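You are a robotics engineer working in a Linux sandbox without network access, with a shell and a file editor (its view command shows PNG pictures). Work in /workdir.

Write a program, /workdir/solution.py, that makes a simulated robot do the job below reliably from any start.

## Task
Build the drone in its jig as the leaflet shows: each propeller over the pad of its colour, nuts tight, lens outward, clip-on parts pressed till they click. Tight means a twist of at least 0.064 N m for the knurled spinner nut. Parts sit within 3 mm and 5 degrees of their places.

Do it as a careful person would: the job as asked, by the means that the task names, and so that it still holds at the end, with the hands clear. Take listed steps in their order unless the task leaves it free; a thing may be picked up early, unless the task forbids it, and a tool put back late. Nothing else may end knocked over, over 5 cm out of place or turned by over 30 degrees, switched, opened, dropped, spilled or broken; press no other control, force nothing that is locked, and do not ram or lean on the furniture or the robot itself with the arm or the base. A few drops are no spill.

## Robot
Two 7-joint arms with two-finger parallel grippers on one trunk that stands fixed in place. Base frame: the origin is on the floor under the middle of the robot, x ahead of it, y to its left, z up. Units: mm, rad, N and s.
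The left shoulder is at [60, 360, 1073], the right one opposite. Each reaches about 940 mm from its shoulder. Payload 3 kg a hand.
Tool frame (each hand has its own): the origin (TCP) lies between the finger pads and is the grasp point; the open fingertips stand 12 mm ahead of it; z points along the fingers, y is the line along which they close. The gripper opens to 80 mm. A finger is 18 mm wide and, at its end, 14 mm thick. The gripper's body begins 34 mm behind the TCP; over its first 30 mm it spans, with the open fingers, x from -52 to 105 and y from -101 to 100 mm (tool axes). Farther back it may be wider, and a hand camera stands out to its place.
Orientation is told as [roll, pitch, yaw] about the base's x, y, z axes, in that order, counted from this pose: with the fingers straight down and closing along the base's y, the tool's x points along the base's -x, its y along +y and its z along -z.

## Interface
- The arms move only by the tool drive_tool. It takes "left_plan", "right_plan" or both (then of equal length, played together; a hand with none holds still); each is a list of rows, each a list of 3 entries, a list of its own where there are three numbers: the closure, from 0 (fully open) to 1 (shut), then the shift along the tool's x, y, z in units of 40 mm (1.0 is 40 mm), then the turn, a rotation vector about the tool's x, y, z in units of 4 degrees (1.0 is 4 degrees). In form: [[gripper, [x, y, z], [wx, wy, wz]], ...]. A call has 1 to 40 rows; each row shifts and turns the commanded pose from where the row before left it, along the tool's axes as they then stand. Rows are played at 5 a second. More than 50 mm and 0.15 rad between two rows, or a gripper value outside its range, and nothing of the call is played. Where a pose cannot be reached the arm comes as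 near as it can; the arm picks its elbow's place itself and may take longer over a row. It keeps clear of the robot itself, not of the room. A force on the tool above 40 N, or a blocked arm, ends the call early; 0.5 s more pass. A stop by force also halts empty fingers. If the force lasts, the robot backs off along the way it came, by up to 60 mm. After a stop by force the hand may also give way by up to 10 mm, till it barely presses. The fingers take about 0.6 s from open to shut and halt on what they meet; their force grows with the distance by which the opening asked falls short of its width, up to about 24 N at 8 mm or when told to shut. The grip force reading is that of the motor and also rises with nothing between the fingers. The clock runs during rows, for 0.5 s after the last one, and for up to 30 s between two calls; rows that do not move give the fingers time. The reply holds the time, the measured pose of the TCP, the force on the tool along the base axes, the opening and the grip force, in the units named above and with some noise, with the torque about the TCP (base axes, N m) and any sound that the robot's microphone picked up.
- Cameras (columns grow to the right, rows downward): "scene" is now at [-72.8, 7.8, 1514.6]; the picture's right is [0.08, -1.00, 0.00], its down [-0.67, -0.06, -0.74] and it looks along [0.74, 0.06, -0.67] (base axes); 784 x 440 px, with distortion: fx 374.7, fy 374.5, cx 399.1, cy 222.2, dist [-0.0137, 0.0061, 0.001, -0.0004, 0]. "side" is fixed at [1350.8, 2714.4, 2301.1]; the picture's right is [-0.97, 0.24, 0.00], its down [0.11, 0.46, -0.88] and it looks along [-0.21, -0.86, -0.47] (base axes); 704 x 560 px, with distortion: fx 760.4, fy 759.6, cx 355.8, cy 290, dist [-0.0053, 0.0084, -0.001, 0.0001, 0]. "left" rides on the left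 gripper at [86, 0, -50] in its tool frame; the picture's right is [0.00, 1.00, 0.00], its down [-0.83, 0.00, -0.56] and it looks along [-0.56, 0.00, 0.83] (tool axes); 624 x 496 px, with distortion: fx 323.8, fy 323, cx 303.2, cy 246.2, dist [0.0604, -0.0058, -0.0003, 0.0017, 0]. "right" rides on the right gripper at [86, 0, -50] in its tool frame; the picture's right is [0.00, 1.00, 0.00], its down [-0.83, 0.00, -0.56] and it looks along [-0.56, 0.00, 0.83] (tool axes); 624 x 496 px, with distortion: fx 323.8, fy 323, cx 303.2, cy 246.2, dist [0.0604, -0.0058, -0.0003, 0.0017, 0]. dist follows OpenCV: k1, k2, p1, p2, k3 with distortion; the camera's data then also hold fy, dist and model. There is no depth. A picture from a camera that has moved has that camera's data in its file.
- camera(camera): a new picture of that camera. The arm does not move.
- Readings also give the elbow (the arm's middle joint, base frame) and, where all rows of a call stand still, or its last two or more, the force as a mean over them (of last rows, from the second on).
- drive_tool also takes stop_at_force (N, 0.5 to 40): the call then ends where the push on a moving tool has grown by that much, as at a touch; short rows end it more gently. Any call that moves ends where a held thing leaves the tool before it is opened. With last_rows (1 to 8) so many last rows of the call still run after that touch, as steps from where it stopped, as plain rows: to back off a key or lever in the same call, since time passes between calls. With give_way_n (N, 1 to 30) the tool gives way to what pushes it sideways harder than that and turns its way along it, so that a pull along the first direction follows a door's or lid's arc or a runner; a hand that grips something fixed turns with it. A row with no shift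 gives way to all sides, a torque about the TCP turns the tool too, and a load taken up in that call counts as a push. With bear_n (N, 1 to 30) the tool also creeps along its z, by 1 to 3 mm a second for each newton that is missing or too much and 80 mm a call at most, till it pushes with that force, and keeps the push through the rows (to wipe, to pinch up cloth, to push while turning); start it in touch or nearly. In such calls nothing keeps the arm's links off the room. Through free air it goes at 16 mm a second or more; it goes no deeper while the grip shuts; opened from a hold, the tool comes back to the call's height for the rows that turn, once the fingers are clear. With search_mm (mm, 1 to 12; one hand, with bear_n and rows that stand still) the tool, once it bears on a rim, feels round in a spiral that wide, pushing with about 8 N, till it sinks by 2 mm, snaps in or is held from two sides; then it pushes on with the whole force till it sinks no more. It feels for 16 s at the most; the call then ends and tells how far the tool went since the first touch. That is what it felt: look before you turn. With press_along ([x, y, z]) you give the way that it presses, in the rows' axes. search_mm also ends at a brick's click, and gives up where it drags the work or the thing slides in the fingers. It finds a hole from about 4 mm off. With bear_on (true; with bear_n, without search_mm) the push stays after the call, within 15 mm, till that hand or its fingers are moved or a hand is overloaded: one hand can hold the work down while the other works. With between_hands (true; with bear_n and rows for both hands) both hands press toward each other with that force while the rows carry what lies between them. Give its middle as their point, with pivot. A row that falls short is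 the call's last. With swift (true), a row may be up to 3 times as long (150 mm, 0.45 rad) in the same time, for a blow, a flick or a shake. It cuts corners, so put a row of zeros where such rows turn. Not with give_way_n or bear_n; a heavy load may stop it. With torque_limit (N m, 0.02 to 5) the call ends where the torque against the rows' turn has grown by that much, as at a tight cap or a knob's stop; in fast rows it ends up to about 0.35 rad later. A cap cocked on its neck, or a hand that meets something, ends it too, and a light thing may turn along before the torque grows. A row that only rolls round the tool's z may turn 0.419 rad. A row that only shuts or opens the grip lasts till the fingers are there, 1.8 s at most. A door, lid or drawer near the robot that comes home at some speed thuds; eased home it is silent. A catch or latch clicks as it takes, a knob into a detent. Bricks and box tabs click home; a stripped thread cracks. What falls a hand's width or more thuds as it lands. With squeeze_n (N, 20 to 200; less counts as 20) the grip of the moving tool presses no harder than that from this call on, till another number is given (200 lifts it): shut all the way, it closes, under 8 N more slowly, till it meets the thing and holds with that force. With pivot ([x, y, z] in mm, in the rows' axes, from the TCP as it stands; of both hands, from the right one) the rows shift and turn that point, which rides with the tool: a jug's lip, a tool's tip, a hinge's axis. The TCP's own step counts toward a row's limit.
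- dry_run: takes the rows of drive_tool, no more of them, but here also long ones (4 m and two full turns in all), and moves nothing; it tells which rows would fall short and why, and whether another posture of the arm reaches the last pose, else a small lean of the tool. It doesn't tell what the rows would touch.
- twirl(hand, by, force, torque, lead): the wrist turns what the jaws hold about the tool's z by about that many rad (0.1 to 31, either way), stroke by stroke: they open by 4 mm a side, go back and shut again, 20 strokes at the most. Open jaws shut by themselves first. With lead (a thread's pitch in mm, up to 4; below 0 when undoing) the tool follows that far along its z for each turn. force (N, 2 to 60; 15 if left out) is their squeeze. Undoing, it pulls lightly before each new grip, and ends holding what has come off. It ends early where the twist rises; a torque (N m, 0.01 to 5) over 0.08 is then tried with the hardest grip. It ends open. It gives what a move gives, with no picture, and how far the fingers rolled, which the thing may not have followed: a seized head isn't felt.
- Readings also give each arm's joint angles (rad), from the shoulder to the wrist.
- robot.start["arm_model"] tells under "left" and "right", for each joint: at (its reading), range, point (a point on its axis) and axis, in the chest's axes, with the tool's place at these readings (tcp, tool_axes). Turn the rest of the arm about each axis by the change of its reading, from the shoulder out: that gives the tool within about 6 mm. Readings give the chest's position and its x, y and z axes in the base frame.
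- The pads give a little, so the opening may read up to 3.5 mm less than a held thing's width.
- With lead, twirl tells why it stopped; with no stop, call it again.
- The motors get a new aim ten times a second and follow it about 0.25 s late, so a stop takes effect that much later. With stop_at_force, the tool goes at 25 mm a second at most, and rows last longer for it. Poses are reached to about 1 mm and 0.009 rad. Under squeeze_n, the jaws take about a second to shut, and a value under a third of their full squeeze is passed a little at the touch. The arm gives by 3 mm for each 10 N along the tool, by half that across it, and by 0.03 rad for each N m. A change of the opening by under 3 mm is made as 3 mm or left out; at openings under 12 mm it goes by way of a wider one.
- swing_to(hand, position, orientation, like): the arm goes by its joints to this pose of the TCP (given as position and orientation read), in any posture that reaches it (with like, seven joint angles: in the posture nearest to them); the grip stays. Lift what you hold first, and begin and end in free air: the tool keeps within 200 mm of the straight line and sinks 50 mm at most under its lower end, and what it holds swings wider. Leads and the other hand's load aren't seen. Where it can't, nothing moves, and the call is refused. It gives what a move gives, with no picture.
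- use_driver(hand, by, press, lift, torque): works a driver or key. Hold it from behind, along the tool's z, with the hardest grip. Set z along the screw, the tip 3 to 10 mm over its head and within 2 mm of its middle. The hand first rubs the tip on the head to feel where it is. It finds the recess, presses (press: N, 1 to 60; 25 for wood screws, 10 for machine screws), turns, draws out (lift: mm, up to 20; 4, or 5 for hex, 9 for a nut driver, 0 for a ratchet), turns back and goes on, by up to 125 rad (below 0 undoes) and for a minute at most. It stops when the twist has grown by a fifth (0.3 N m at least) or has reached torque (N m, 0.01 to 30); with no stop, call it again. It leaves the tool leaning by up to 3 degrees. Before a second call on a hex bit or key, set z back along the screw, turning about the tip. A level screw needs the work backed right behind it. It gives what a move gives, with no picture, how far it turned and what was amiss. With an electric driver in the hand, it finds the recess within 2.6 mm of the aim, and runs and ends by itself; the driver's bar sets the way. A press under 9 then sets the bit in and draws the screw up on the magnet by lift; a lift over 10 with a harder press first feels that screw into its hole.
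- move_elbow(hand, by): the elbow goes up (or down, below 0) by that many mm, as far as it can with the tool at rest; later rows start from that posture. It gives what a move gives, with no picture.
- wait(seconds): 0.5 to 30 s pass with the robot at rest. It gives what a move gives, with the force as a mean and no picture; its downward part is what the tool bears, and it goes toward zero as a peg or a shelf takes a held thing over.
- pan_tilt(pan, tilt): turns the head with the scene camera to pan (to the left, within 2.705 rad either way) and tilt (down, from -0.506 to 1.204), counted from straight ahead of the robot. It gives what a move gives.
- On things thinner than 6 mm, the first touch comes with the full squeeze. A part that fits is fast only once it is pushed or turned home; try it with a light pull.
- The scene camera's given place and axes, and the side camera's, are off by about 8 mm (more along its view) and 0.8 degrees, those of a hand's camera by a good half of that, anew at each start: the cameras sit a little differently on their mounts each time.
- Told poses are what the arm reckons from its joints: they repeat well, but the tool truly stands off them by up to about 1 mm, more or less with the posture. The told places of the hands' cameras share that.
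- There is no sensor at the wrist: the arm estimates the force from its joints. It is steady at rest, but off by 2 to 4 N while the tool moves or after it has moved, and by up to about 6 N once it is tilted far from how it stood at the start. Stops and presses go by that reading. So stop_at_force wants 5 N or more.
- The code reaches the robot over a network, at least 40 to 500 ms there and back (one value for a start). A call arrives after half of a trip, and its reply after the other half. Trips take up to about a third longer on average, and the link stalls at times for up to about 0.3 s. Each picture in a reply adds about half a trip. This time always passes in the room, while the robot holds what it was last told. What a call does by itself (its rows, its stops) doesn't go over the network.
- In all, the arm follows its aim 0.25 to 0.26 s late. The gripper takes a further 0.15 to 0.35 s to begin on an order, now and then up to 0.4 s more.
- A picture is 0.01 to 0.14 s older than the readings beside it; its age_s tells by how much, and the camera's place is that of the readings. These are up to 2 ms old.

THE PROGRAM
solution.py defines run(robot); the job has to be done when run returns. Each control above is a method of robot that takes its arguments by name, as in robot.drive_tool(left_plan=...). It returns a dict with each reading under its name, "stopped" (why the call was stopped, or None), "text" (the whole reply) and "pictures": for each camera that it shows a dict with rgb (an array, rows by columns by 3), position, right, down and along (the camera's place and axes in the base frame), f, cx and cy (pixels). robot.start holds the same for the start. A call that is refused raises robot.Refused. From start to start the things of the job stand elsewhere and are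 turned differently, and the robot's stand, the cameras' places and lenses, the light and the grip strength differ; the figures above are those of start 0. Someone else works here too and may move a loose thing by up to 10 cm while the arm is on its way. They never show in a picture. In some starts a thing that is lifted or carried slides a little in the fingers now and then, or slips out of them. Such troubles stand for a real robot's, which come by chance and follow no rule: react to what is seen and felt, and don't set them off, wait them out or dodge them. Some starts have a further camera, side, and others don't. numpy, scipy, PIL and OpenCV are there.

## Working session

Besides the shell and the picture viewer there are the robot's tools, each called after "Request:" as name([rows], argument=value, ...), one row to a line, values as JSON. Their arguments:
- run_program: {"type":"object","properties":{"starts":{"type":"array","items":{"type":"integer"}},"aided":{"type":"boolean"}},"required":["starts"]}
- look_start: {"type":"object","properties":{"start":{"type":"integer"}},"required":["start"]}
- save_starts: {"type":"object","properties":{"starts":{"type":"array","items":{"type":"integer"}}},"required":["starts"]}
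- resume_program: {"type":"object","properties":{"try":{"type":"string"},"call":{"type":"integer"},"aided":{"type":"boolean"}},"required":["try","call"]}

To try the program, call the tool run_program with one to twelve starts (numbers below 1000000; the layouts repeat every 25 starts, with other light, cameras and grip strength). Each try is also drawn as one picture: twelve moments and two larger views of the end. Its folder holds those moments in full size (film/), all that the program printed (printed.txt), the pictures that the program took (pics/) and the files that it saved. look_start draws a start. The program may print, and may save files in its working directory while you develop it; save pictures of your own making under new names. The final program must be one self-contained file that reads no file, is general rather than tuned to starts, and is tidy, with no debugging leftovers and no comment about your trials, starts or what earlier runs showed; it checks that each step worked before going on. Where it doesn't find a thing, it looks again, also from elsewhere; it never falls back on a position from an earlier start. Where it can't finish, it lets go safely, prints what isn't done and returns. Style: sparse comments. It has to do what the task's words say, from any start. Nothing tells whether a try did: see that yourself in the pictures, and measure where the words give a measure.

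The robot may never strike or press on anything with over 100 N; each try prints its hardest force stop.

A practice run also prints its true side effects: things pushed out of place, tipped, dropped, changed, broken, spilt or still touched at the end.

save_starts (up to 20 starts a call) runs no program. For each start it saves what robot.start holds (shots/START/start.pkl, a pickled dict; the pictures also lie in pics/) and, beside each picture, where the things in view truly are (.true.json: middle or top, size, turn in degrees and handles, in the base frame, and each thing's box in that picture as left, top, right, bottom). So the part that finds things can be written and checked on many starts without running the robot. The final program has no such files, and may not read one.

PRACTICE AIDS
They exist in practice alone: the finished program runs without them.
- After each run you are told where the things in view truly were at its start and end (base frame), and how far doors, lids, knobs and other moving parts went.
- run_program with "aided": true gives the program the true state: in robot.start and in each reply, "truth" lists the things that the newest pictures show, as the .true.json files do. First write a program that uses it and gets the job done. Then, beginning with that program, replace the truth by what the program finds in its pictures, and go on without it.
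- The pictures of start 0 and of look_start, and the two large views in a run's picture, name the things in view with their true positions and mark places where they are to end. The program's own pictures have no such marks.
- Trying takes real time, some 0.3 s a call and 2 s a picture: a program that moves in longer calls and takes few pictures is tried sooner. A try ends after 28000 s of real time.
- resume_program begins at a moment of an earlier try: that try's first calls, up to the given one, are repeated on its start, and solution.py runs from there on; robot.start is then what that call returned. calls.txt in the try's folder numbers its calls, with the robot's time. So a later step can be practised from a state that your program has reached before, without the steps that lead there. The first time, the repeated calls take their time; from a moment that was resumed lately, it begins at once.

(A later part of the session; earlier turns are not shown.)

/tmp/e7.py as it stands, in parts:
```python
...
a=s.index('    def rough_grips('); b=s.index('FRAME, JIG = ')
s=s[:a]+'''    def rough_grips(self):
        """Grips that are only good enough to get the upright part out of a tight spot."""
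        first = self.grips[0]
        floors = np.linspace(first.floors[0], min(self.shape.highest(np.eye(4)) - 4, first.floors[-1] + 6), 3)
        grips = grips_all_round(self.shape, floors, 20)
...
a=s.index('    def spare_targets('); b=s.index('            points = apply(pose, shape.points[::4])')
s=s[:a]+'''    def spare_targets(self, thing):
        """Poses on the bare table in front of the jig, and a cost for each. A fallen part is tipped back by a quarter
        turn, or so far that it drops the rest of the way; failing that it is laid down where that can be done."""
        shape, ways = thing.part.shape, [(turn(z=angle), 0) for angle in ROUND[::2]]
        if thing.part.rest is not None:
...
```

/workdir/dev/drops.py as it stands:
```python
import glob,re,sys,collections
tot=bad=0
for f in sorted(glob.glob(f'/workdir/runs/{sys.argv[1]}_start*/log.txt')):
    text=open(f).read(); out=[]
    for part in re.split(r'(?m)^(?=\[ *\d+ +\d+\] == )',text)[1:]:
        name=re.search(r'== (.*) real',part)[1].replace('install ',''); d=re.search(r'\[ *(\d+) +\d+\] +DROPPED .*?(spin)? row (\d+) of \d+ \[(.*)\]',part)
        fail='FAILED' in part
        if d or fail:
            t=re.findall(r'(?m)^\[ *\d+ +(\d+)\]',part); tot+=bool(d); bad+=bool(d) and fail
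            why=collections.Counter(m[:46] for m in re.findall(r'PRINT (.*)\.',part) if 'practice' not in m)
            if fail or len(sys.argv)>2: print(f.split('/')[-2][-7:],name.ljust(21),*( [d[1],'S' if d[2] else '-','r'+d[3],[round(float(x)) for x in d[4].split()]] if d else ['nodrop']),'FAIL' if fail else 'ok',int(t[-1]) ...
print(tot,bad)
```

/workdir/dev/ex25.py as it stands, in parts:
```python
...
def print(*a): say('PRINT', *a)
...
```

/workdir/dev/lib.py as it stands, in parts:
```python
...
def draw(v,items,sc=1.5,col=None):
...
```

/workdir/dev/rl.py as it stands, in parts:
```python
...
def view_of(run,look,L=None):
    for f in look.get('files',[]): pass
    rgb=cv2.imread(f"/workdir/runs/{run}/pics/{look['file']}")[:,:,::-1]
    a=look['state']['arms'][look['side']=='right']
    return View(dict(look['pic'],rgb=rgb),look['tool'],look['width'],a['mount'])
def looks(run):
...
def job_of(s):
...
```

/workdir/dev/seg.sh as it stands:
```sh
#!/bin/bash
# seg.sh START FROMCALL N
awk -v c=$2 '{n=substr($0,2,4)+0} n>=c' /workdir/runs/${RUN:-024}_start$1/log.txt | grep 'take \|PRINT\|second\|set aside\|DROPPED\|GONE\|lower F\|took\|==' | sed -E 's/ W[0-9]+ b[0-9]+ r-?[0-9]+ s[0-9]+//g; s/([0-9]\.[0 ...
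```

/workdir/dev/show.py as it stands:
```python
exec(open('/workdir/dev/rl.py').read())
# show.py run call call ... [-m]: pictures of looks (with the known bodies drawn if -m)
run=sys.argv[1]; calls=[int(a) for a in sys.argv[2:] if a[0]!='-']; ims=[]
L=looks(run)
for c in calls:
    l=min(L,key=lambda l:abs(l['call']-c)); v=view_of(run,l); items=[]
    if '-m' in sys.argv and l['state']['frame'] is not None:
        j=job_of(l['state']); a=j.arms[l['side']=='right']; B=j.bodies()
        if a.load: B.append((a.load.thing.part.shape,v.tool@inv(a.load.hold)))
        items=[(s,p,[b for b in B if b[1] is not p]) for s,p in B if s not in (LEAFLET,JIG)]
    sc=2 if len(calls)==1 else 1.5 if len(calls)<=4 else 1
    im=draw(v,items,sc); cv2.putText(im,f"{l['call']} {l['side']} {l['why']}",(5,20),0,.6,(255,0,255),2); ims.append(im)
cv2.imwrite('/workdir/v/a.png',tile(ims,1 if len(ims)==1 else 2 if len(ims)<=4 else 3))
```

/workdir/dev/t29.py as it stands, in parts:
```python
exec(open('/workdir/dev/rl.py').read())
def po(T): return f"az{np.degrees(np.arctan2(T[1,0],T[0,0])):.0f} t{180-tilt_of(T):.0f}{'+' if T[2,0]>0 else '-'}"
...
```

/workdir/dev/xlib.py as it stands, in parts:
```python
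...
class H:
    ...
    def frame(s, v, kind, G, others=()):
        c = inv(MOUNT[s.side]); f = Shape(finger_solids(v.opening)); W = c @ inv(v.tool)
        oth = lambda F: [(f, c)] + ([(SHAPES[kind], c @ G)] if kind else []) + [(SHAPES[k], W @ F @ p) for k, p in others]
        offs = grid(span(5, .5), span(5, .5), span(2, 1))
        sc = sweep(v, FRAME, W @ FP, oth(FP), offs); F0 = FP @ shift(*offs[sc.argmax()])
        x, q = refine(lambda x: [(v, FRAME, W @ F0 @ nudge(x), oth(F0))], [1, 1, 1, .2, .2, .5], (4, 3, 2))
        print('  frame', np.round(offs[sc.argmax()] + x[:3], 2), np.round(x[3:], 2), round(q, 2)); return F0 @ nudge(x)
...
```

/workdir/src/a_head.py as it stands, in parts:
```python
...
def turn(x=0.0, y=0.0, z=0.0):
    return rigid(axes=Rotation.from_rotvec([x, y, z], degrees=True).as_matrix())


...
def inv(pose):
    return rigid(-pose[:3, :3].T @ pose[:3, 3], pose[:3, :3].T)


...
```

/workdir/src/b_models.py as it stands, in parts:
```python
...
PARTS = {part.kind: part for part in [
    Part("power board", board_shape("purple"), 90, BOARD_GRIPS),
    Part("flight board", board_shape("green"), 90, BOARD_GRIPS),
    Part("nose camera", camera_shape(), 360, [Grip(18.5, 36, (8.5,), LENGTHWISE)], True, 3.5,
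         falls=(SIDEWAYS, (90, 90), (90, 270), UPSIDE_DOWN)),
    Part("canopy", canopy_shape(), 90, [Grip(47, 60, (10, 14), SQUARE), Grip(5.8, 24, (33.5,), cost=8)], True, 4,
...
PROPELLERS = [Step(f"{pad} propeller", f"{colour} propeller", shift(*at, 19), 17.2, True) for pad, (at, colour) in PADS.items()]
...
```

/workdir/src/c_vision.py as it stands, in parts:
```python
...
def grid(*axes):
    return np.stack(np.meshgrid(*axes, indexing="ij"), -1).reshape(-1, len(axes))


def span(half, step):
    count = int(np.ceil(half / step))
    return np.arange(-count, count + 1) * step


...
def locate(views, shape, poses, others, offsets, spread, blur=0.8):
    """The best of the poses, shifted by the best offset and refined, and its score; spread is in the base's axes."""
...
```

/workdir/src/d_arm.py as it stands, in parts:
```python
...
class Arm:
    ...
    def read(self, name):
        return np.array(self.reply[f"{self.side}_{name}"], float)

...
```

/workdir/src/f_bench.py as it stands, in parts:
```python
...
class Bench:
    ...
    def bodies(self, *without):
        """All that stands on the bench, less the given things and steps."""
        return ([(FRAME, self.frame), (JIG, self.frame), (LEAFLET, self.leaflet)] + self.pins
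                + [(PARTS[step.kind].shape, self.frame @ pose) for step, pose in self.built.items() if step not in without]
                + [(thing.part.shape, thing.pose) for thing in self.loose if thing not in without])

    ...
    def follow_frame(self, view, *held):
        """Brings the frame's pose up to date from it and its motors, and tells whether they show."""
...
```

Request:
run_program(starts=[65,67,70,73,76,78,81,84])

```text
start 65: the program ran to its end; ended at 2195 s after 908 calls; force stops 0; side effects: none; picture: runs/026_start65/film.png
truly, at the start (base frame, mm): motor middle [588.0, -148.0, 757.0], turned -89.0 degrees; propeller middle [667.0, 371.0, 760.0], turned -82.0 degrees; motor middle [589.0, -213.0, 757.0], turned -89.0 degrees; propeller middle [736.0, 380.0, 760.0], turned -82.0 degrees; motor middle [653.0, -147.0, 757.0], turned -89.0 degrees; propeller middle [806.0, 389.0, 760.0], turned -82.0 degrees; motor middle [654.0, -212.0, 757.0], turned -89.0 degrees; propeller middle [875.0, 399.0, 760.0], turned -82.0 degrees; power board middle [728.0, -146.0, 752.0], turned -89.0 degrees; flight board middle [729.0, -221.0, 752.0], turned -89.0 degrees; knurled spinner nut middle [681.0, 269.0, 758.0], turned -82.0 degrees; knurled spinner nut middle [750.0, 279.0, 758.0], turned -82.0 degrees; knurled spinner nut middle [819.0, 288.0, 758.0], turned -82.0 degrees; knurled spinner nut middle [889.0, 298.0, 758.0], turned -82.0 degrees; nose camera middle [590.0, -283.0, 758.0], turned -89.0 degrees; canopy middle [813.0, -148.0, 767.0], turned -89.0 degrees
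truly, at the end (base frame, mm): motor middle [685.0, -33.0, 791.0], turned -80.0 degrees; propeller middle [855.0, -33.0, 805.0], turned 150.0 degrees; motor middle [855.0, 157.0, 791.0], turned -60.0 degrees; propeller middle [685.0, -32.0, 805.0], turned -90.0 degrees; motor middle [855.0, -33.0, 791.0], turned -1.0 degrees; propeller middle [855.0, 157.0, 805.0], turned 160.0 degrees; motor middle [686.0, 158.0, 791.0], turned -39.0 degrees; propeller middle [685.0, 158.0, 805.0], turned 160.0 degrees; knurled spinner nut middle [973.0, 234.0, 750.0], turned -132.0 degrees; knurled spinner nut middle [856.0, 157.0, 826.0], turned 172.0 degrees; knurled spinner nut middle [803.0, 1.0, 756.0], turned 106.0 degrees; knurled spinner nut middle [979.0, 355.0, 750.0], turned -100.0 degrees; nose camera middle [699.0, 62.0, 793.0], turned -90.0 degrees; canopy middle [754.0, 62.0, 802.0], turned -90.0 degrees; flight battery middle [820.0, 62.0, 796.0], turned -90.0 degrees; position puck middle [670.0, -284.0, 754.0], turned -89.0 degrees
failed ['far right propeller', 'far right nut']

start 67: the program ran to its end; ended at 898 s after 529 calls; force stops 0; side effects: none; picture: runs/026_start67/film.png
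truly, at the start (base frame, mm): motor middle [651.0, -149.0, 757.0], turned -85.0 degrees; propeller middle [627.0, 380.0, 760.0], turned -84.0 degrees; motor middle [657.0, -213.0, 757.0], turned -85.0 degrees; propeller middle [696.0, 388.0, 760.0], turned -84.0 degrees; motor middle [716.0, -143.0, 757.0], turned -85.0 degrees; propeller middle [766.0, 396.0, 760.0], turned -84.0 degrees; motor middle [722.0, -208.0, 757.0], turned -85.0 degrees; propeller middle [835.0, 404.0, 760.0], turned -84.0 degrees; power board middle [791.0, -136.0, 752.0], turned -85.0 degrees; flight board middle [797.0, -211.0, 752.0], turned -85.0 degrees; knurled spinner nut middle [638.0, 279.0, 758.0], turned -84.0 degrees; knurled spinner nut middle [708.0, 287.0, 758.0], turned -84.0 degrees; knurled spinner nut middle [777.0, 295.0, 758.0], turned -84.0 degrees; knurled spinner nut middle [847.0, 302.0, 758.0], turned -84.0 degrees; nose camera middle [663.0, -283.0, 758.0], turned -85.0 degrees; canopy middle [876.0, -132.0, 767.0], turned -85.0 degrees
truly, at the end (base frame, mm): motor middle [854.0, 158.0, 791.0], turned -94.0 degrees; propeller middle [855.0, -32.0, 805.0], turned -50.0 degrees; motor middle [684.0, 157.0, 791.0], turned -15.0 degrees; propeller middle [686.0, -33.0, 805.0], turned -120.0 degrees; motor middle [855.0, -32.0, 791.0], turned -35.0 degrees; propeller middle [854.0, 158.0, 805.0], turned -29.0 degrees; motor middle [686.0, -33.0, 791.0], turned -64.0 degrees; propeller middle [684.0, 157.0, 805.0], turned 160.0 degrees; knurled spinner nut middle [856.0, -32.0, 826.0], turned -133.0 degrees; knurled spinner nut middle [684.0, 157.0, 826.0], turned -116.0 degrees; knurled spinner nut middle [686.0, -33.0, 826.0], turned 179.0 degrees; knurled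 spinner nut middle [854.0, 158.0, 826.0], turned 131.0 degrees; nose camera middle [699.0, 62.0, 793.0], turned -90.0 degrees; canopy middle [754.0, 62.0, 802.0], turned -89.0 degrees; flight battery middle [820.0, 63.0, 796.0], turned -89.0 degrees; position puck middle [743.0, -278.0, 754.0], turned -85.0 degrees
failed []

start 70: the program ran to its end; ended at 1988 s after 854 calls; force stops 0; side effects: none; picture: runs/026_start70/film.png
truly, at the start (base frame, mm): motor middle [655.0, -101.0, 757.0], turned -100.0 degrees; propeller middle [655.0, 335.0, 760.0], turned -86.0 degrees; motor middle [644.0, -166.0, 757.0], turned -100.0 degrees; propeller middle [724.0, 340.0, 760.0], turned -86.0 degrees; motor middle [719.0, -113.0, 757.0], turned -100.0 degrees; propeller middle [794.0, 344.0, 760.0], turned -86.0 degrees; motor middle [708.0, -177.0, 757.0], turned -100.0 degrees; propeller middle [864.0, 349.0, 760.0], turned -86.0 degrees; power board middle [793.0, -125.0, 752.0], turned -100.0 degrees; flight board middle [780.0, -199.0, 752.0], turned -100.0 degrees; knurled spinner nut middle [661.0, 234.0, 758.0], turned -86.0 degrees; knurled spinner nut middle [731.0, 238.0, 758.0], turned -86.0 degrees; knurled spinner nut middle [801.0, 242.0, 758.0], turned -86.0 degrees; knurled spinner nut middle [871.0, 247.0, 758.0], turned -86.0 degrees; nose camera middle [632.0, -235.0, 758.0], turned -100.0 degrees; canopy middle [876.0, -143.0, 767.0], turned -100.0 degrees
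truly, at the end (base frame, mm): motor middle [685.0, -33.0, 791.0], turned -91.0 degrees; propeller middle [855.0, -31.0, 805.0], turned 150.0 degrees; motor middle [855.0, 159.0, 791.0], turned 59.0 degrees; propeller middle [686.0, -32.0, 805.0], turned -90.0 degrees; motor middle [856.0, -31.0, 791.0], turned 160.0 degrees; propeller middle [855.0, 159.0, 805.0], turned -169.0 degrees; motor middle [685.0, 157.0, 791.0], turned -39.0 degrees; propeller middle [685.0, 157.0, 805.0], turned -20.0 degrees; power board middle [754.0, 62.0, 786.0], turned -90.0 degrees; flight board middle [754.0, 62.0, 794.0], turned -90.0 degrees; knurled spinner nut middle [856.0, -32.0, 826.0], turned 135.0 degrees; knurled spinner nut middle [686.0, -33.0, 826.0], turned -177.0 degrees; knurled spinner nut middle [855.0, 158.0, 826.0], turned 129.0 degrees; knurled spinner nut middle [901.0, 178.0, 750.0], turned -85.0 degrees; nose camera middle [699.0, 63.0, 793.0], turned -90.0 degrees; canopy middle [754.0, 63.0, 802.0], turned -90.0 degrees
failed ['near left nut']

start 73: the program ran to its end; ended at 1493 s after 756 calls; force stops 0; side effects: none; picture: runs/026_start73/film.png
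truly, at the start (base frame, mm): motor middle [654.0, -125.0, 757.0], turned -87.0 degrees; propeller middle [611.0, 398.0, 760.0], turned -86.0 degrees; motor middle [657.0, -190.0, 757.0], turned -87.0 degrees; propeller middle [680.0, 403.0, 760.0], turned -86.0 degrees; motor middle [718.0, -121.0, 757.0], turned -87.0 degrees; propeller middle [750.0, 408.0, 760.0], turned -86.0 degrees; motor middle [722.0, -186.0, 757.0], turned -87.0 degrees; propeller middle [820.0, 414.0, 760.0], turned -86.0 degrees; power board middle [793.0, -117.0, 752.0], turned -87.0 degrees; flight board middle [797.0, -192.0, 752.0], turned -87.0 degrees; knurled spinner nut middle [618.0, 296.0, 758.0], turned -86.0 degrees; knurled spinner nut middle [688.0, 301.0, 758.0], turned -86.0 degrees; knurled spinner nut middle [758.0, 307.0, 758.0], turned -86.0 degrees; knurled spinner nut middle [828.0, 312.0, 758.0], turned -86.0 degrees; nose camera middle [661.0, -260.0, 758.0], turned -87.0 degrees; canopy middle [878.0, -116.0, 767.0], turned -87.0 degrees
truly, at the end (base frame, mm): motor middle [685.0, 157.0, 791.0], turned -123.0 degrees; propeller middle [855.0, -33.0, 805.0], turned 150.0 degrees; motor middle [854.0, -33.0, 791.0], turned -6.0 degrees; propeller middle [684.0, -33.0, 805.0], turned -160.0 degrees; motor middle [855.0, 157.0, 791.0], turned 66.0 degrees; propeller middle [855.0, 157.0, 805.0], turned 149.0 degrees; motor middle [685.0, -33.0, 791.0], turned -67.0 degrees; propeller middle [685.0, 157.0, 805.0], turned -130.0 degrees; knurled spinner nut middle [855.0, -33.0, 826.0], turned 154.0 degrees; knurled spinner nut middle [855.0, 157.0, 826.0], turned -160.0 degrees; knurled spinner nut middle [685.0, 157.0, 826.0], turned 1.0 degrees; knurled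 spinner nut middle [685.0, -33.0, 826.0], turned -116.0 degrees; nose camera middle [699.0, 62.0, 793.0], turned -90.0 degrees; canopy middle [754.0, 62.0, 802.0], turned -90.0 degrees; flight battery middle [819.0, 62.0, 796.0], turned -90.0 degrees; position puck middle [741.0, -258.0, 754.0], turned -87.0 degrees
failed []

start 76: the program ran to its end; ended at 846 s after 506 calls; force stops 0; side effects: none; picture: runs/026_start76/film.png
truly, at the start (base frame, mm): motor middle [687.0, -115.0, 757.0], turned -92.0 degrees; propeller middle [601.0, 400.0, 760.0], turned -88.0 degrees; motor middle [685.0, -180.0, 757.0], turned -92.0 degrees; propeller middle [671.0, 402.0, 760.0], turned -88.0 degrees; motor middle [752.0, -117.0, 757.0], turned -92.0 degrees; propeller middle [741.0, 405.0, 760.0], turned -88.0 degrees; motor middle [750.0, -182.0, 757.0], turned -92.0 degrees; propeller middle [811.0, 408.0, 760.0], turned -88.0 degrees; power board middle [827.0, -119.0, 752.0], turned -92.0 degrees; flight board middle [825.0, -194.0, 752.0], turned -92.0 degrees; knurled spinner nut middle [605.0, 298.0, 758.0], turned -88.0 degrees; knurled spinner nut middle [675.0, 301.0, 758.0], turned -88.0 degrees; knurled spinner nut middle [745.0, 303.0, 758.0], turned -88.0 degrees; knurled spinner nut middle [815.0, 306.0, 758.0], turned -88.0 degrees; nose camera middle [684.0, -250.0, 758.0], turned -92.0 degrees; canopy middle [912.0, -124.0, 767.0], turned -92.0 degrees
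truly, at the end (base frame, mm): motor middle [855.0, 157.0, 791.0], turned -35.0 degrees; propeller middle [685.0, 159.0, 805.0], turned 150.0 degrees; motor middle [855.0, -33.0, 791.0], turned -12.0 degrees; propeller middle [684.0, -32.0, 805.0], turned -120.0 degrees; motor middle [685.0, 158.0, 791.0], turned -66.0 degrees; propeller middle [854.0, 158.0, 805.0], turned 150.0 degrees; motor middle [685.0, -32.0, 791.0], turned -93.0 degrees; propeller middle [855.0, -33.0, 805.0], turned 150.0 degrees; knurled spinner nut middle [854.0, -32.0, 826.0], turned -128.0 degrees; knurled spinner nut middle [855.0, 158.0, 826.0], turned -176.0 degrees; knurled spinner nut middle [684.0, -32.0, 826.0], turned -118.0 degrees; knurled spinner nut middle [685.0, 158.0, 826.0], turned 18.0 degrees; nose camera middle [699.0, 63.0, 793.0], turned -90.0 degrees; canopy middle [754.0, 63.0, 802.0], turned -90.0 degrees; flight battery middle [820.0, 63.0, 796.0], turned -90.0 degrees; position puck middle [763.0, -254.0, 754.0], turned -92.0 degrees
failed []

start 78: the program ran to its end; ended at 1203 s after 615 calls; force stops 0; side effects: none; picture: runs/026_start78/film.png
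truly, at the start (base frame, mm): motor middle [657.0, -111.0, 757.0], turned -94.0 degrees; propeller middle [639.0, 359.0, 760.0], turned -81.0 degrees; motor middle [652.0, -176.0, 757.0], turned -94.0 degrees; propeller middle [708.0, 370.0, 760.0], turned -81.0 degrees; motor middle [722.0, -116.0, 757.0], turned -94.0 degrees; propeller middle [777.0, 381.0, 760.0], turned -81.0 degrees; motor middle [717.0, -180.0, 757.0], turned -94.0 degrees; propeller middle [846.0, 392.0, 760.0], turned -81.0 degrees; power board middle [796.0, -121.0, 752.0], turned -94.0 degrees; flight board middle [791.0, -196.0, 752.0], turned -94.0 degrees; knurled spinner nut middle [655.0, 258.0, 758.0], turned -81.0 degrees; knurled spinner nut middle [724.0, 269.0, 758.0], turned -81.0 degrees; knurled spinner nut middle [793.0, 280.0, 758.0], turned -81.0 degrees; knurled spinner nut middle [863.0, 291.0, 758.0], turned -81.0 degrees; nose camera middle [647.0, -245.0, 758.0], turned -94.0 degrees; canopy middle [881.0, -130.0, 767.0], turned -94.0 degrees
truly, at the end (base frame, mm): motor middle [684.0, 156.0, 791.0], turned -123.0 degrees; propeller middle [856.0, -32.0, 805.0], turned 150.0 degrees; motor middle [854.0, 158.0, 791.0], turned -64.0 degrees; propeller middle [686.0, -34.0, 805.0], turned -120.0 degrees; motor middle [686.0, -33.0, 791.0], turned -47.0 degrees; propeller middle [855.0, 158.0, 805.0], turned 170.0 degrees; motor middle [856.0, -32.0, 791.0], turned -35.0 degrees; propeller middle [684.0, 156.0, 805.0], turned 170.0 degrees; knurled spinner nut middle [686.0, -33.0, 826.0], turned 6.0 degrees; knurled spinner nut middle [856.0, -32.0, 826.0], turned 19.0 degrees; knurled spinner nut middle [854.0, 158.0, 826.0], turned 169.0 degrees; knurled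 spinner nut middle [684.0, 157.0, 826.0], turned 50.0 degrees; nose camera middle [699.0, 62.0, 793.0], turned -90.0 degrees; canopy middle [754.0, 62.0, 802.0], turned -89.0 degrees; flight battery middle [820.0, 62.0, 796.0], turned -90.0 degrees; position puck middle [726.0, -253.0, 754.0], turned -94.0 degrees
failed []

start 81: the program ran to its end; ended at 3138 s after 1302 calls; force stops 0; side effects: wdr camera on the floor; picture: runs/026_start81/film.png
truly, at the start (base frame, mm): motor middle [593.0, -99.0, 757.0], turned -91.0 degrees; propeller middle [684.0, 405.0, 760.0], turned -93.0 degrees; motor middle [592.0, -164.0, 757.0], turned -91.0 degrees; propeller middle [754.0, 401.0, 760.0], turned -93.0 degrees; motor middle [658.0, -99.0, 757.0], turned -91.0 degrees; propeller middle [824.0, 398.0, 760.0], turned -93.0 degrees; motor middle [657.0, -164.0, 757.0], turned -91.0 degrees; propeller middle [894.0, 394.0, 760.0], turned -93.0 degrees; power board middle [733.0, -100.0, 752.0], turned -91.0 degrees; flight board middle [732.0, -175.0, 752.0], turned -91.0 degrees; knurled spinner nut middle [679.0, 303.0, 758.0], turned -93.0 degrees; knurled spinner nut middle [749.0, 299.0, 758.0], turned -93.0 degrees; knurled spinner nut middle [819.0, 296.0, 758.0], turned -93.0 degrees; knurled spinner nut middle [889.0, 292.0, 758.0], turned -93.0 degrees; nose camera middle [591.0, -234.0, 758.0], turned -91.0 degrees; canopy middle [818.0, -104.0, 767.0], turned -91.0 degrees
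truly, at the end (base frame, mm): motor middle [855.0, -33.0, 791.0], turned -49.0 degrees; propeller middle [855.0, -33.0, 805.0], turned 150.0 degrees; motor middle [854.0, 157.0, 791.0], turned -61.0 degrees; propeller middle [685.0, -33.0, 805.0], turned -90.0 degrees; motor middle [685.0, 157.0, 791.0], turned -121.0 degrees; propeller middle [855.0, 157.0, 805.0], turned 150.0 degrees; motor middle [685.0, -33.0, 791.0], turned -93.0 degrees; propeller middle [685.0, 157.0, 805.0], turned -140.0 degrees; knurled spinner nut middle [854.0, -33.0, 826.0], turned -62.0 degrees; knurled spinner nut middle [756.0, 146.0, 758.0], turned -115.0 degrees; knurled spinner nut middle [684.0, -33.0, 826.0], turned -71.0 degrees; nose camera middle [535.0, -211.0, 10.0], turned -135.0 degrees; canopy middle [754.0, 62.0, 802.0], turned -90.0 degrees; flight battery middle [820.0, 62.0, 796.0], turned -90.0 degrees; position puck middle [671.0, -236.0, 754.0], turned -91.0 degrees; tail aerial middle [791.0, -244.0, 781.0], turned -91.0 degrees
failed ['nose camera', 'near left nut']

start 84: the program ran to its end; ended at 1200 s after 553 calls; force stops 0; side effects: none; picture: runs/026_start84/film.png
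truly, at the start (base frame, mm): motor middle [679.0, -130.0, 757.0], turned -97.0 degrees; propeller middle [618.0, 331.0, 760.0], turned -84.0 degrees; motor middle [671.0, -195.0, 757.0], turned -97.0 degrees; propeller middle [687.0, 338.0, 760.0], turned -84.0 degrees; motor middle [743.0, -139.0, 757.0], turned -97.0 degrees; propeller middle [757.0, 345.0, 760.0], turned -84.0 degrees; motor middle [735.0, -203.0, 757.0], turned -97.0 degrees; propeller middle [827.0, 352.0, 760.0], turned -84.0 degrees; power board middle [818.0, -148.0, 752.0], turned -97.0 degrees; flight board middle [808.0, -223.0, 752.0], turned -97.0 degrees; knurled spinner nut middle [628.0, 230.0, 758.0], turned -84.0 degrees; knurled spinner nut middle [697.0, 237.0, 758.0], turned -84.0 degrees; knurled spinner nut middle [767.0, 244.0, 758.0], turned -84.0 degrees; knurled spinner nut middle [837.0, 251.0, 758.0], turned -84.0 degrees; nose camera middle [662.0, -264.0, 758.0], turned -97.0 degrees; canopy middle [902.0, -162.0, 767.0], turned -97.0 degrees
truly, at the end (base frame, mm): propeller middle [855.0, -33.0, 805.0], turned 150.0 degrees; motor middle [684.0, 156.0, 791.0], turned -57.0 degrees; propeller middle [686.0, -34.0, 805.0], turned -109.0 degrees; motor middle [855.0, -33.0, 791.0], turned -47.0 degrees; propeller middle [854.0, 157.0, 805.0], turned -170.0 degrees; motor middle [685.0, -34.0, 791.0], turned -77.0 degrees; propeller middle [684.0, 157.0, 805.0], turned 170.0 degrees; knurled spinner nut middle [685.0, -33.0, 826.0], turned 64.0 degrees; knurled spinner nut middle [685.0, 157.0, 826.0], turned -164.0 degrees; nose camera middle [699.0, 62.0, 793.0], turned -90.0 degrees; canopy middle [754.0, 62.0, 802.0], turned -90.0 degrees; flight battery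 middle [820.0, 62.0, 796.0], turned -90.0 degrees; position puck middle [741.0, -276.0, 754.0], turned -97.0 degrees; tail aerial middle [609.0, 63.0, 775.0], turned -78.0 degrees; yellow patch lead middle [598.0, 573.0, 745.0]; green patch lead middle [678.0, 572.0, 745.0]
failed []
```

```bash
cd /workdir; python3 dev/drops.py 026 all | cut -c1-190; grep -c CRASH runs/026_start*/log.txt
```

```text
start65 nose camera           71 - r9 [-86, -62, 72] ok 142 {}
start65 battery               172 S r2 [64, -288, 76] ok 72 {}
start65 far left propeller    289 - r1 [38, 312, 72] ok 56 {}
start65 far right propeller   nodrop FAIL 30 {'there is no room to press on the far right pro': 5}
start65 near right propeller  337 S r3 [-34, 315, 75] ok 104 {}
start65 far right nut         694 - r7 [52, -83, 71] FAIL 897 {'the nut is not where it was': 3, 'the nut is out of reach': 1}
start67 nose camera           71 - r1 [-99, -310, 73] ok 53 {}
start67 battery               131 - r5 [-13, -196, 120] ok 105 {}
start67 far right propeller   310 S r2 [-141, 309, 86] ok 100 {'the fingers shut to 0 mm on the orange propell': 1}
start67 far left nut          397 S r3 [72, 235, 87] ok 189 {'the fingers shut to 0 mm on the nut': 1}
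start70 nose camera           71 - r4 [-103, -165, 72] ok 143 {}
start70 far left motor        225 S r8 [-37, -77, 77] ok 103 {}
start70 far left propeller    335 - r7 [61, 163, 72] ok 94 {'the fingers shut to 0 mm on the teal propeller': 1}
start70 near right propeller  405 - r1 [-50, 244, 72] ok 52 {}
start70 far left nut          463 S r1 [31, 191, 86] ok 142 {}
start70 far right nut         524 - r8 [-70, 118, 84] ok 469 {}
start70 near left nut         700 - r6 [70, 171, 72] FAIL 547 {'the nut is out of reach': 4}
start73 nose camera           71 - r4 [-87, -179, 72] ok 224 {}
start73 battery               217 S r8 [-18, -186, 135] ok 49 {}
start73 near right propeller  359 S r5 [-88, 271, 88] ok 118 {}
start73 far right nut         446 - r3 [-95, 151, 72] ok 71 {}
start73 near left nut         494 S r2 [-15, 244, 88] ok 677 {'the fingers shut to 0 mm on the nut': 1}
start76 nose camera           71 - r4 [-74, -173, 72] ok 53 {}
start76 far left motor        211 S r2 [-90, -180, 86] ok 63 {}
start76 near right propeller  334 S r5 [-97, 271, 88] ok 51 {}
start76 near left nut         428 - r5 [-63, 120, 72] ok 188 {}
start78 nose camera           71 S r4 [-115, -273, 87] ok 113 {}
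start78 far left propeller    281 - r3 [23, 272, 72] ok 57 {}
start78 near right nut        395 S r6 [-109, 115, 88] ok 239 {}
start78 near left nut         503 - r5 [-34, 133, 72] ok 339 {}
start81 nose camera           71 S r9 [-104, -99, 88] FAIL 419 {'no nose camera is to be seen': 4}
start81 battery               277 S r1 [56, -244, 75] ok 78 {}
start81 far left nut          511 S r1 [-90, 233, 86] ok 524 {}
start81 far right nut         712 S r1 [-22, 249, 97] ok 297 {}
start81 near right nut        849 - r5 [-17, 70, 72] ok 217 {}
start81 near left nut         nodrop FAIL 1191 {'the nut is out of reach': 4, 'the nut is not where it was': 1}
start84 nose camera           71 S r4 [-104, -293, 88] ok 199 {}
start84 far left propeller    302 S r6 [10, 229, 87] ok 69 {}
start84 far right propeller   333 - r1 [-140, 245, 72] ok 63 {}
start84 far right nut         412 S r2 [-145, 177, 99] ok 128 {}
start84 near right nut        463 S r4 [-75, 143, 88] ok 223 {}
39 3
runs/026_start65/log.txt:0
runs/026_start67/log.txt:0
runs/026_start70/log.txt:0
runs/026_start73/log.txt:0
runs/026_start76/log.txt:0
runs/026_start78/log.txt:0
runs/026_start81/log.txt:0
runs/026_start84/log.txt:0
```

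```bash
cd /workdir && awk '{n=substr($0,2,4)+0} n>=305 && n<=335' runs/026_start65/log.txt | grep -v "follow \(nut\|orange\|teal\)" | sed -E 's/ W[0-9]+ b[0-9]+ r-?[0-9]+ s[0-9]+//g' | tr -s ' ' | cut -c1-170 | head -24
```

```text
[ 308 506] lower True off [ 0.04 0.12 -0.49] F [0.2 0.1 1.7]
[ 311 508] frame [770.64 61.89 781.26] 0.03 [0.59, 0.59]
[ 311 508] gauge far left propeller [ -0.26 -0.01 -0.25 0. 0. -109.92] 0.53
[ 311 508] == install far right propeller real 575 cpu 43
[ 311 508] take orange propeller left cost 123.1 w14 [667.15 369.94 755.41] az98 t37 -> az-30 t37
[ 318 524] took w 12.8 grip 36.2
[ 320 529] load [-0.29 0.31 -0.4 0.3 0.44 -0.28] [0.94, 0.94]
[ 320 529] frame [770.63 61.3 781.29] -0.06 [0.81, 0.42]
[ 320 529] sight [-1.04 -0.21 29.05 0.4 0.24 -0.28] F [-0.4 -0.4 -0.3] w 12.8
[ 324 533] lower True off [-0.41 -0.2 -0.28] F [0.1 1.3 0.7]
[ 327 536] frame [770.5 61.24 781.11] 0.01 [0.8, 0.38]
[ 327 536] gauge far right propeller [ 0.74 -0.91 3.12 0. 0. -120.62] 0.6
[ 327 536] PRESS_HOME far right propeller
[ 327 536] PRINT there is no room to press on the far right propeller.
[ 327 536] RECOVER [('left', array([853.9, -32.5, 836.5]), 31.9, array([ 0.18, 1.33, 0.51, 0.87, -0.74, 0.4 , -2.91])), ('right', array([ 608.7, -509.8, 944.7]), 42.1, ar
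[ 328 538] PRESS_HOME far right propeller
[ 328 538] PRINT there is no room to press on the far right propeller.
[ 328 538] RECOVER [('left', array([854. , -33. , 882.1]), 31.9, array([ 0.16, 1.23, 0.53, 0.95, -0.74, 0.43, -2.9 ])), ('right', array([ 608.7, -509.8, 944.7]), 42.1, ar
[ 328 538] PRESS_HOME far right propeller
[ 328 538] PRINT there is no room to press on the far right propeller.
[ 328 538] RECOVER [('left', array([854. , -33. , 882.1]), 31.9, array([ 0.16, 1.23, 0.53, 0.95, -0.74, 0.43, -2.9 ])), ('right', array([ 608.7, -509.8, 944.7]), 42.1, ar
[ 328 538] PRESS_HOME far right propeller
[ 328 538] PRINT there is no room to press on the far right propeller.
[ 328 538] RECOVER [('left', array([854. , -33. , 882.1]), 31.9, array([ 0.16, 1.23, 0.53, 0.95, -0.74, 0.43, -2.9 ])), ('right', array([ 608.7, -509.8, 944.7]), 42.1, ar
```

```bash
cd /workdir && python3 - <<'E'
exec(open('/workdir/dev/rl.py').read())
run='026_start65'; L=looks(run); i=[k for k,l in enumerate(L) if l['call']==327][0]; l=L[i]; v=view_of(run,l); j=job_of(L[i+1]['state']); j2=job_of(l['state'])
step=PROPELLERS[1]; shape=PARTS[step.kind].shape; ims=[]
j2.follow_frame(v)
for name,pose in (('gauged',j2.frame@j.built[step]),('seated',j2.frame@step.seat@turn(z=-120.6))):
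    p2,s=locate([v],shape,[pose],j2.bodies(step),grid(span(1,.5),span(1,.5),[0]),[.6,.6,3,.3,.3,2],1.1); print(name,(inv(j2.frame@step.seat)@p2)[:3,3],s)
    ims.append(draw(v,[(shape,pose,j2.bodies(step))],1.5))
cv2.imwrite('v/a.png',np.hstack(ims))
E
```

```text
gauged [ 0.53 -0.8   2.53] 0.615971068120075
seated [-0.25 -0.33 -0.26] 0.7569140172654463
```

View /workdir/v/a.png

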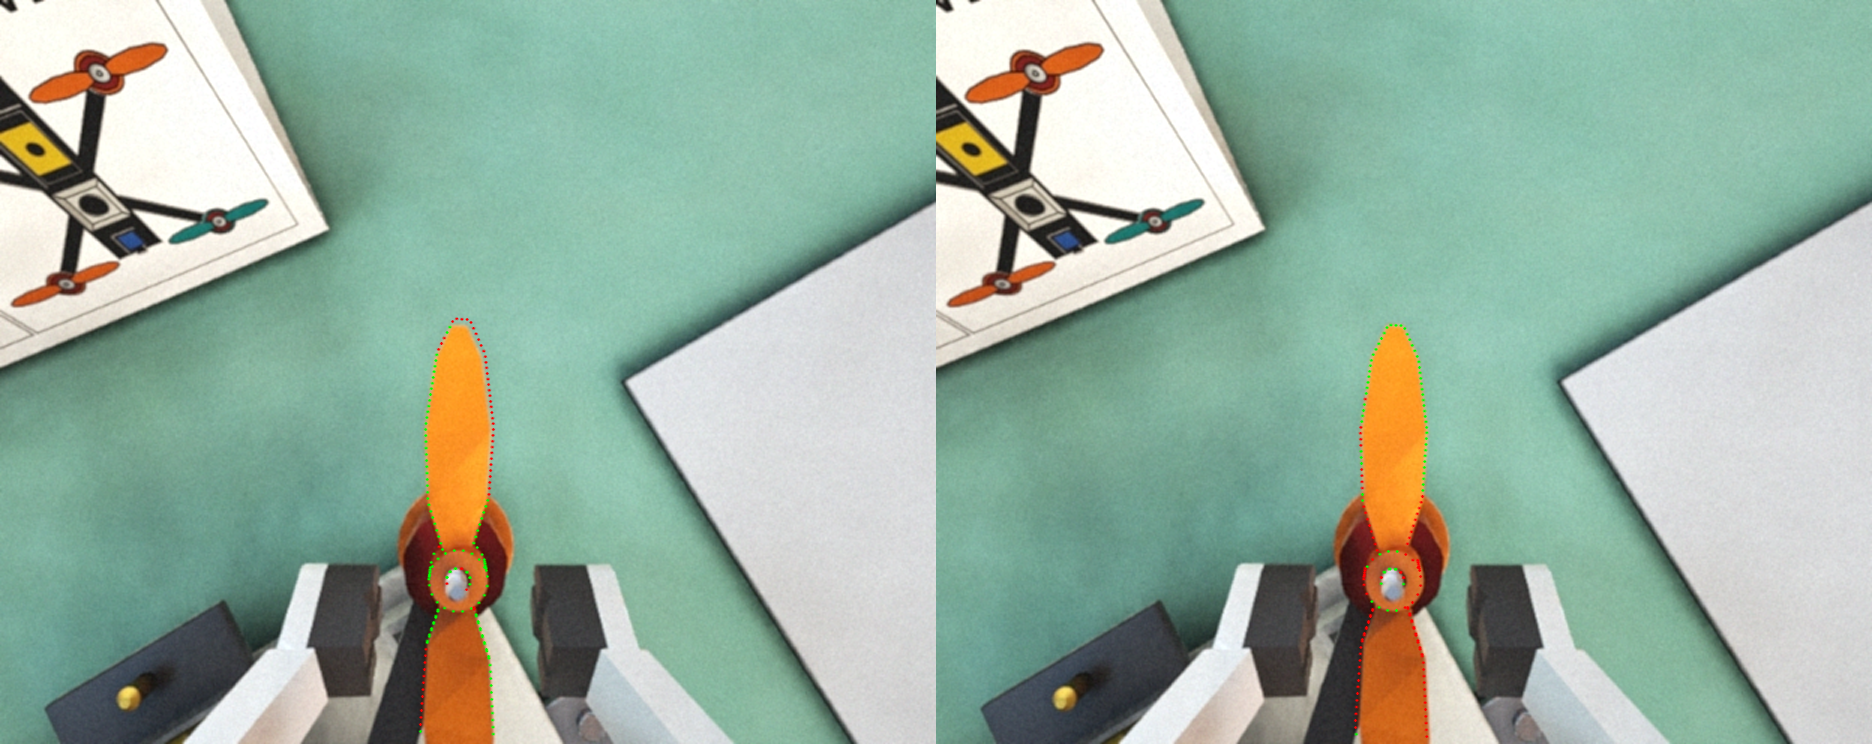

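```bash
cd /workdir && grep -H "PRESS_HOME" runs/02[1-6]_start*/log.txt | sed -E 's/runs\/(.*)\/log.txt:.*PRESS_HOME/\1/' | uniq -c; python3 - <<'E'
import glob,re,numpy as np,collections
d=collections.defaultdict(list)
for f in glob.glob('runs/02[2346]_start*/log.txt'):
    seen=set()
    for m in re.finditer(r'gauge ([a-z ]+) \[(.*?)\] ([0-9.]+)',open(f).read()):
        if m[1] not in seen: seen.add(m[1]); d[m[1]].append((float(m[2].split()[2]),float(m[3])))
for k,v in sorted(d.items()): v=np.array(v); print(k.ljust(22),len(v),np.round(np.percentile(v[:,0],[0,50,90,100]),1),'score',np.round(np.percentile(v[:,1],[0,10,50]),2))
E
grep -H "NOT SEEN" runs/02[2346]_start*/log.txt | sed -E 's/runs\/(.*)\/log.txt:\[ *([0-9]+).*gauge/\1 \2/' | awk '{print $1,$3,$4,$5}' | uniq -c | head -20
```

```text
      1 021_start14 battery
      1 021_start18 battery
      1 021_start20 battery
      6 021_start22 battery
      1 021_start23 battery
      1 021_start24 battery
      1 021_start25 battery
      1 022_start28 battery
      1 022_start36 battery
      1 022_start37 battery
      1 023_start38 antenna
      1 023_start39 battery
      1 023_start41 antenna
      1 023_start42 battery
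      1 023_start42 antenna
      1 024_start53 battery
      1 024_start67 battery
      1 024_start67 antenna
      1 024_start70 battery
      2 024_start73 battery
      5 026_start65 far right propeller
      1 026_start67 battery
      1 026_start70 battery
      1 026_start76 battery
      1 026_start78 nose camera
antenna                21 [0.1 0.6 2.5 3.5] score [0.39 0.46 0.53]
battery                37 [-0.4  1.2  2.4  3.1] score [0.43 0.5  0.62]
canopy                 34 [0.  0.7 1.  1.1] score [0.42 0.47 0.56]
far left motor         37 [-1.3 -0.5  0.4  1.7] score [0.24 0.3  0.34]
far left nut           32 [4.1 4.6 5.  5.2] score [0.35 0.4  0.48]
far left propeller     35 [-1.6 -0.4 -0.1  0.6] score [0.45 0.5  0.58]
far right motor        35 [-1.6 -0.   1.4  1.8] score [0.31 0.41 0.45]
far right nut          31 [3.6 4.5 5.2 5.7] score [0.3  0.36 0.45]
far right propeller    35 [-5.5 -0.5 -0.1  3.1] score [0.23 0.7  0.76]
flight board           37 [0.4 0.9 1.3 1.6] score [0.45 0.51 0.55]
near left motor        33 [-1.1 -0.5  0.2  0.8] score [0.36 0.4  0.45]
near left nut          24 [4.3 5.  5.3 5.4] score [0.37 0.4  0.46]
near left propeller    32 [-1.2 -0.5  0.1  0.3] score [0.66 0.67 0.71]
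near right motor       36 [-1.  -0.5  0.7  1.1] score [0.35 0.36 0.4 ]
near right nut         30 [4.6 4.8 5.2 5.7] score [0.36 0.39 0.46]
near right propeller   33 [-1.1 -0.4 -0.   0.3] score [0.49 0.58 0.63]
nose camera            34 [0.3 1.2 1.3 1.7] score [0.41 0.44 0.58]
power board            38 [0.4 0.9 1.3 1.7] score [0.47 0.52 0.57]
puck                   20 [-0.8  0.2  0.3  0.4] score [0.4  0.46 0.55]
      2 022_start31 far right motor
      8 024_start50 far right motor
     20 024_start53 near left propeller
     20 024_start57 near left propeller
      1 024_start59 far right propeller
```

```bash
cd /workdir && RUN=026 dev/seg.sh 65 337 60 | grep -v "second ('nut'\|second nut" | head -24
```

```text
337 DROPPED teal propeller spin row 3 of 17 [-34.05 315.06 75.19]
337 PRINT practice drop.
343 second teal propeller 0.6 [-47.09 318.7 -33.65] yaw 0 tilt 0.0
343 take teal propeller left cost 55.0 w39.5 [723.36 379.93 747.46] az45 t0 -> az-175 t0
350 took w 19.1 grip 36.3
358 follow teal propeller [610.5 61.22 741.81] [-2.66 -0.59 -0.06 -0. 0. -7.18] 0.03 GONE
358 set aside az-175 t0
364 second teal propeller 0.6 [-162.1 -1.02 -39.3 ] yaw -78 tilt 0.0
364 take teal propeller left cost 11.6 w14 [608.41 60.19 741.81] az-168 t0 -> az70 t0
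371 took w 13.0 grip 36.1
380 == install near left propeller real 734 cpu 61
380 take orange propeller left cost 17.7 w14 [874.43 398.78 755.39] az53 t27 -> az160 t27
383 follow orange propeller [874.43 398.78 755.39] [-5.66 -7.26 0. -0. -0. 8.12] 0.04 GONE
383 PRINT the orange propeller is not where it was.
388 second orange propeller 0.7 [ 90.52 335.39 -25.72] yaw 28 tilt 0.0
388 take orange propeller left cost 21.2 w14 [860.63 396.6 755.52] az-17 t21 -> az160 t21
392 follow nut [888.73 297.89 747.93] [ 2.76 -5.71 -0.02 -0. -0. 0.01] 0.02 GONE
396 took w 12.6 grip 35.7
407 == install far left nut real 793 cpu 67
411 take nut left cost 11.5 w15.7 [819.08 288.12 747.93] az50 t15 -> az-10 t15
414 follow nut [819.08 288.12 747.93] [-2.2 -2.12 -0.01 -0. -0. 0. ] 0.02 GONE
414 PRINT the nut is not where it was.
423 take ('nut', 90, 0) left cost 75.4 w15.7 [825.36 265.35 747.54] az70 t0 -> az-0 t0
426 follow nut [749.79 279.31 747.91] [-3.76 0.02 0. -0. -0. -0. ] 0.0 GONE
```

```bash
cd /workdir && python3 dev/show.py 026_start65 341 343 347 383 386 392 -m
```

```text
(no output)
```

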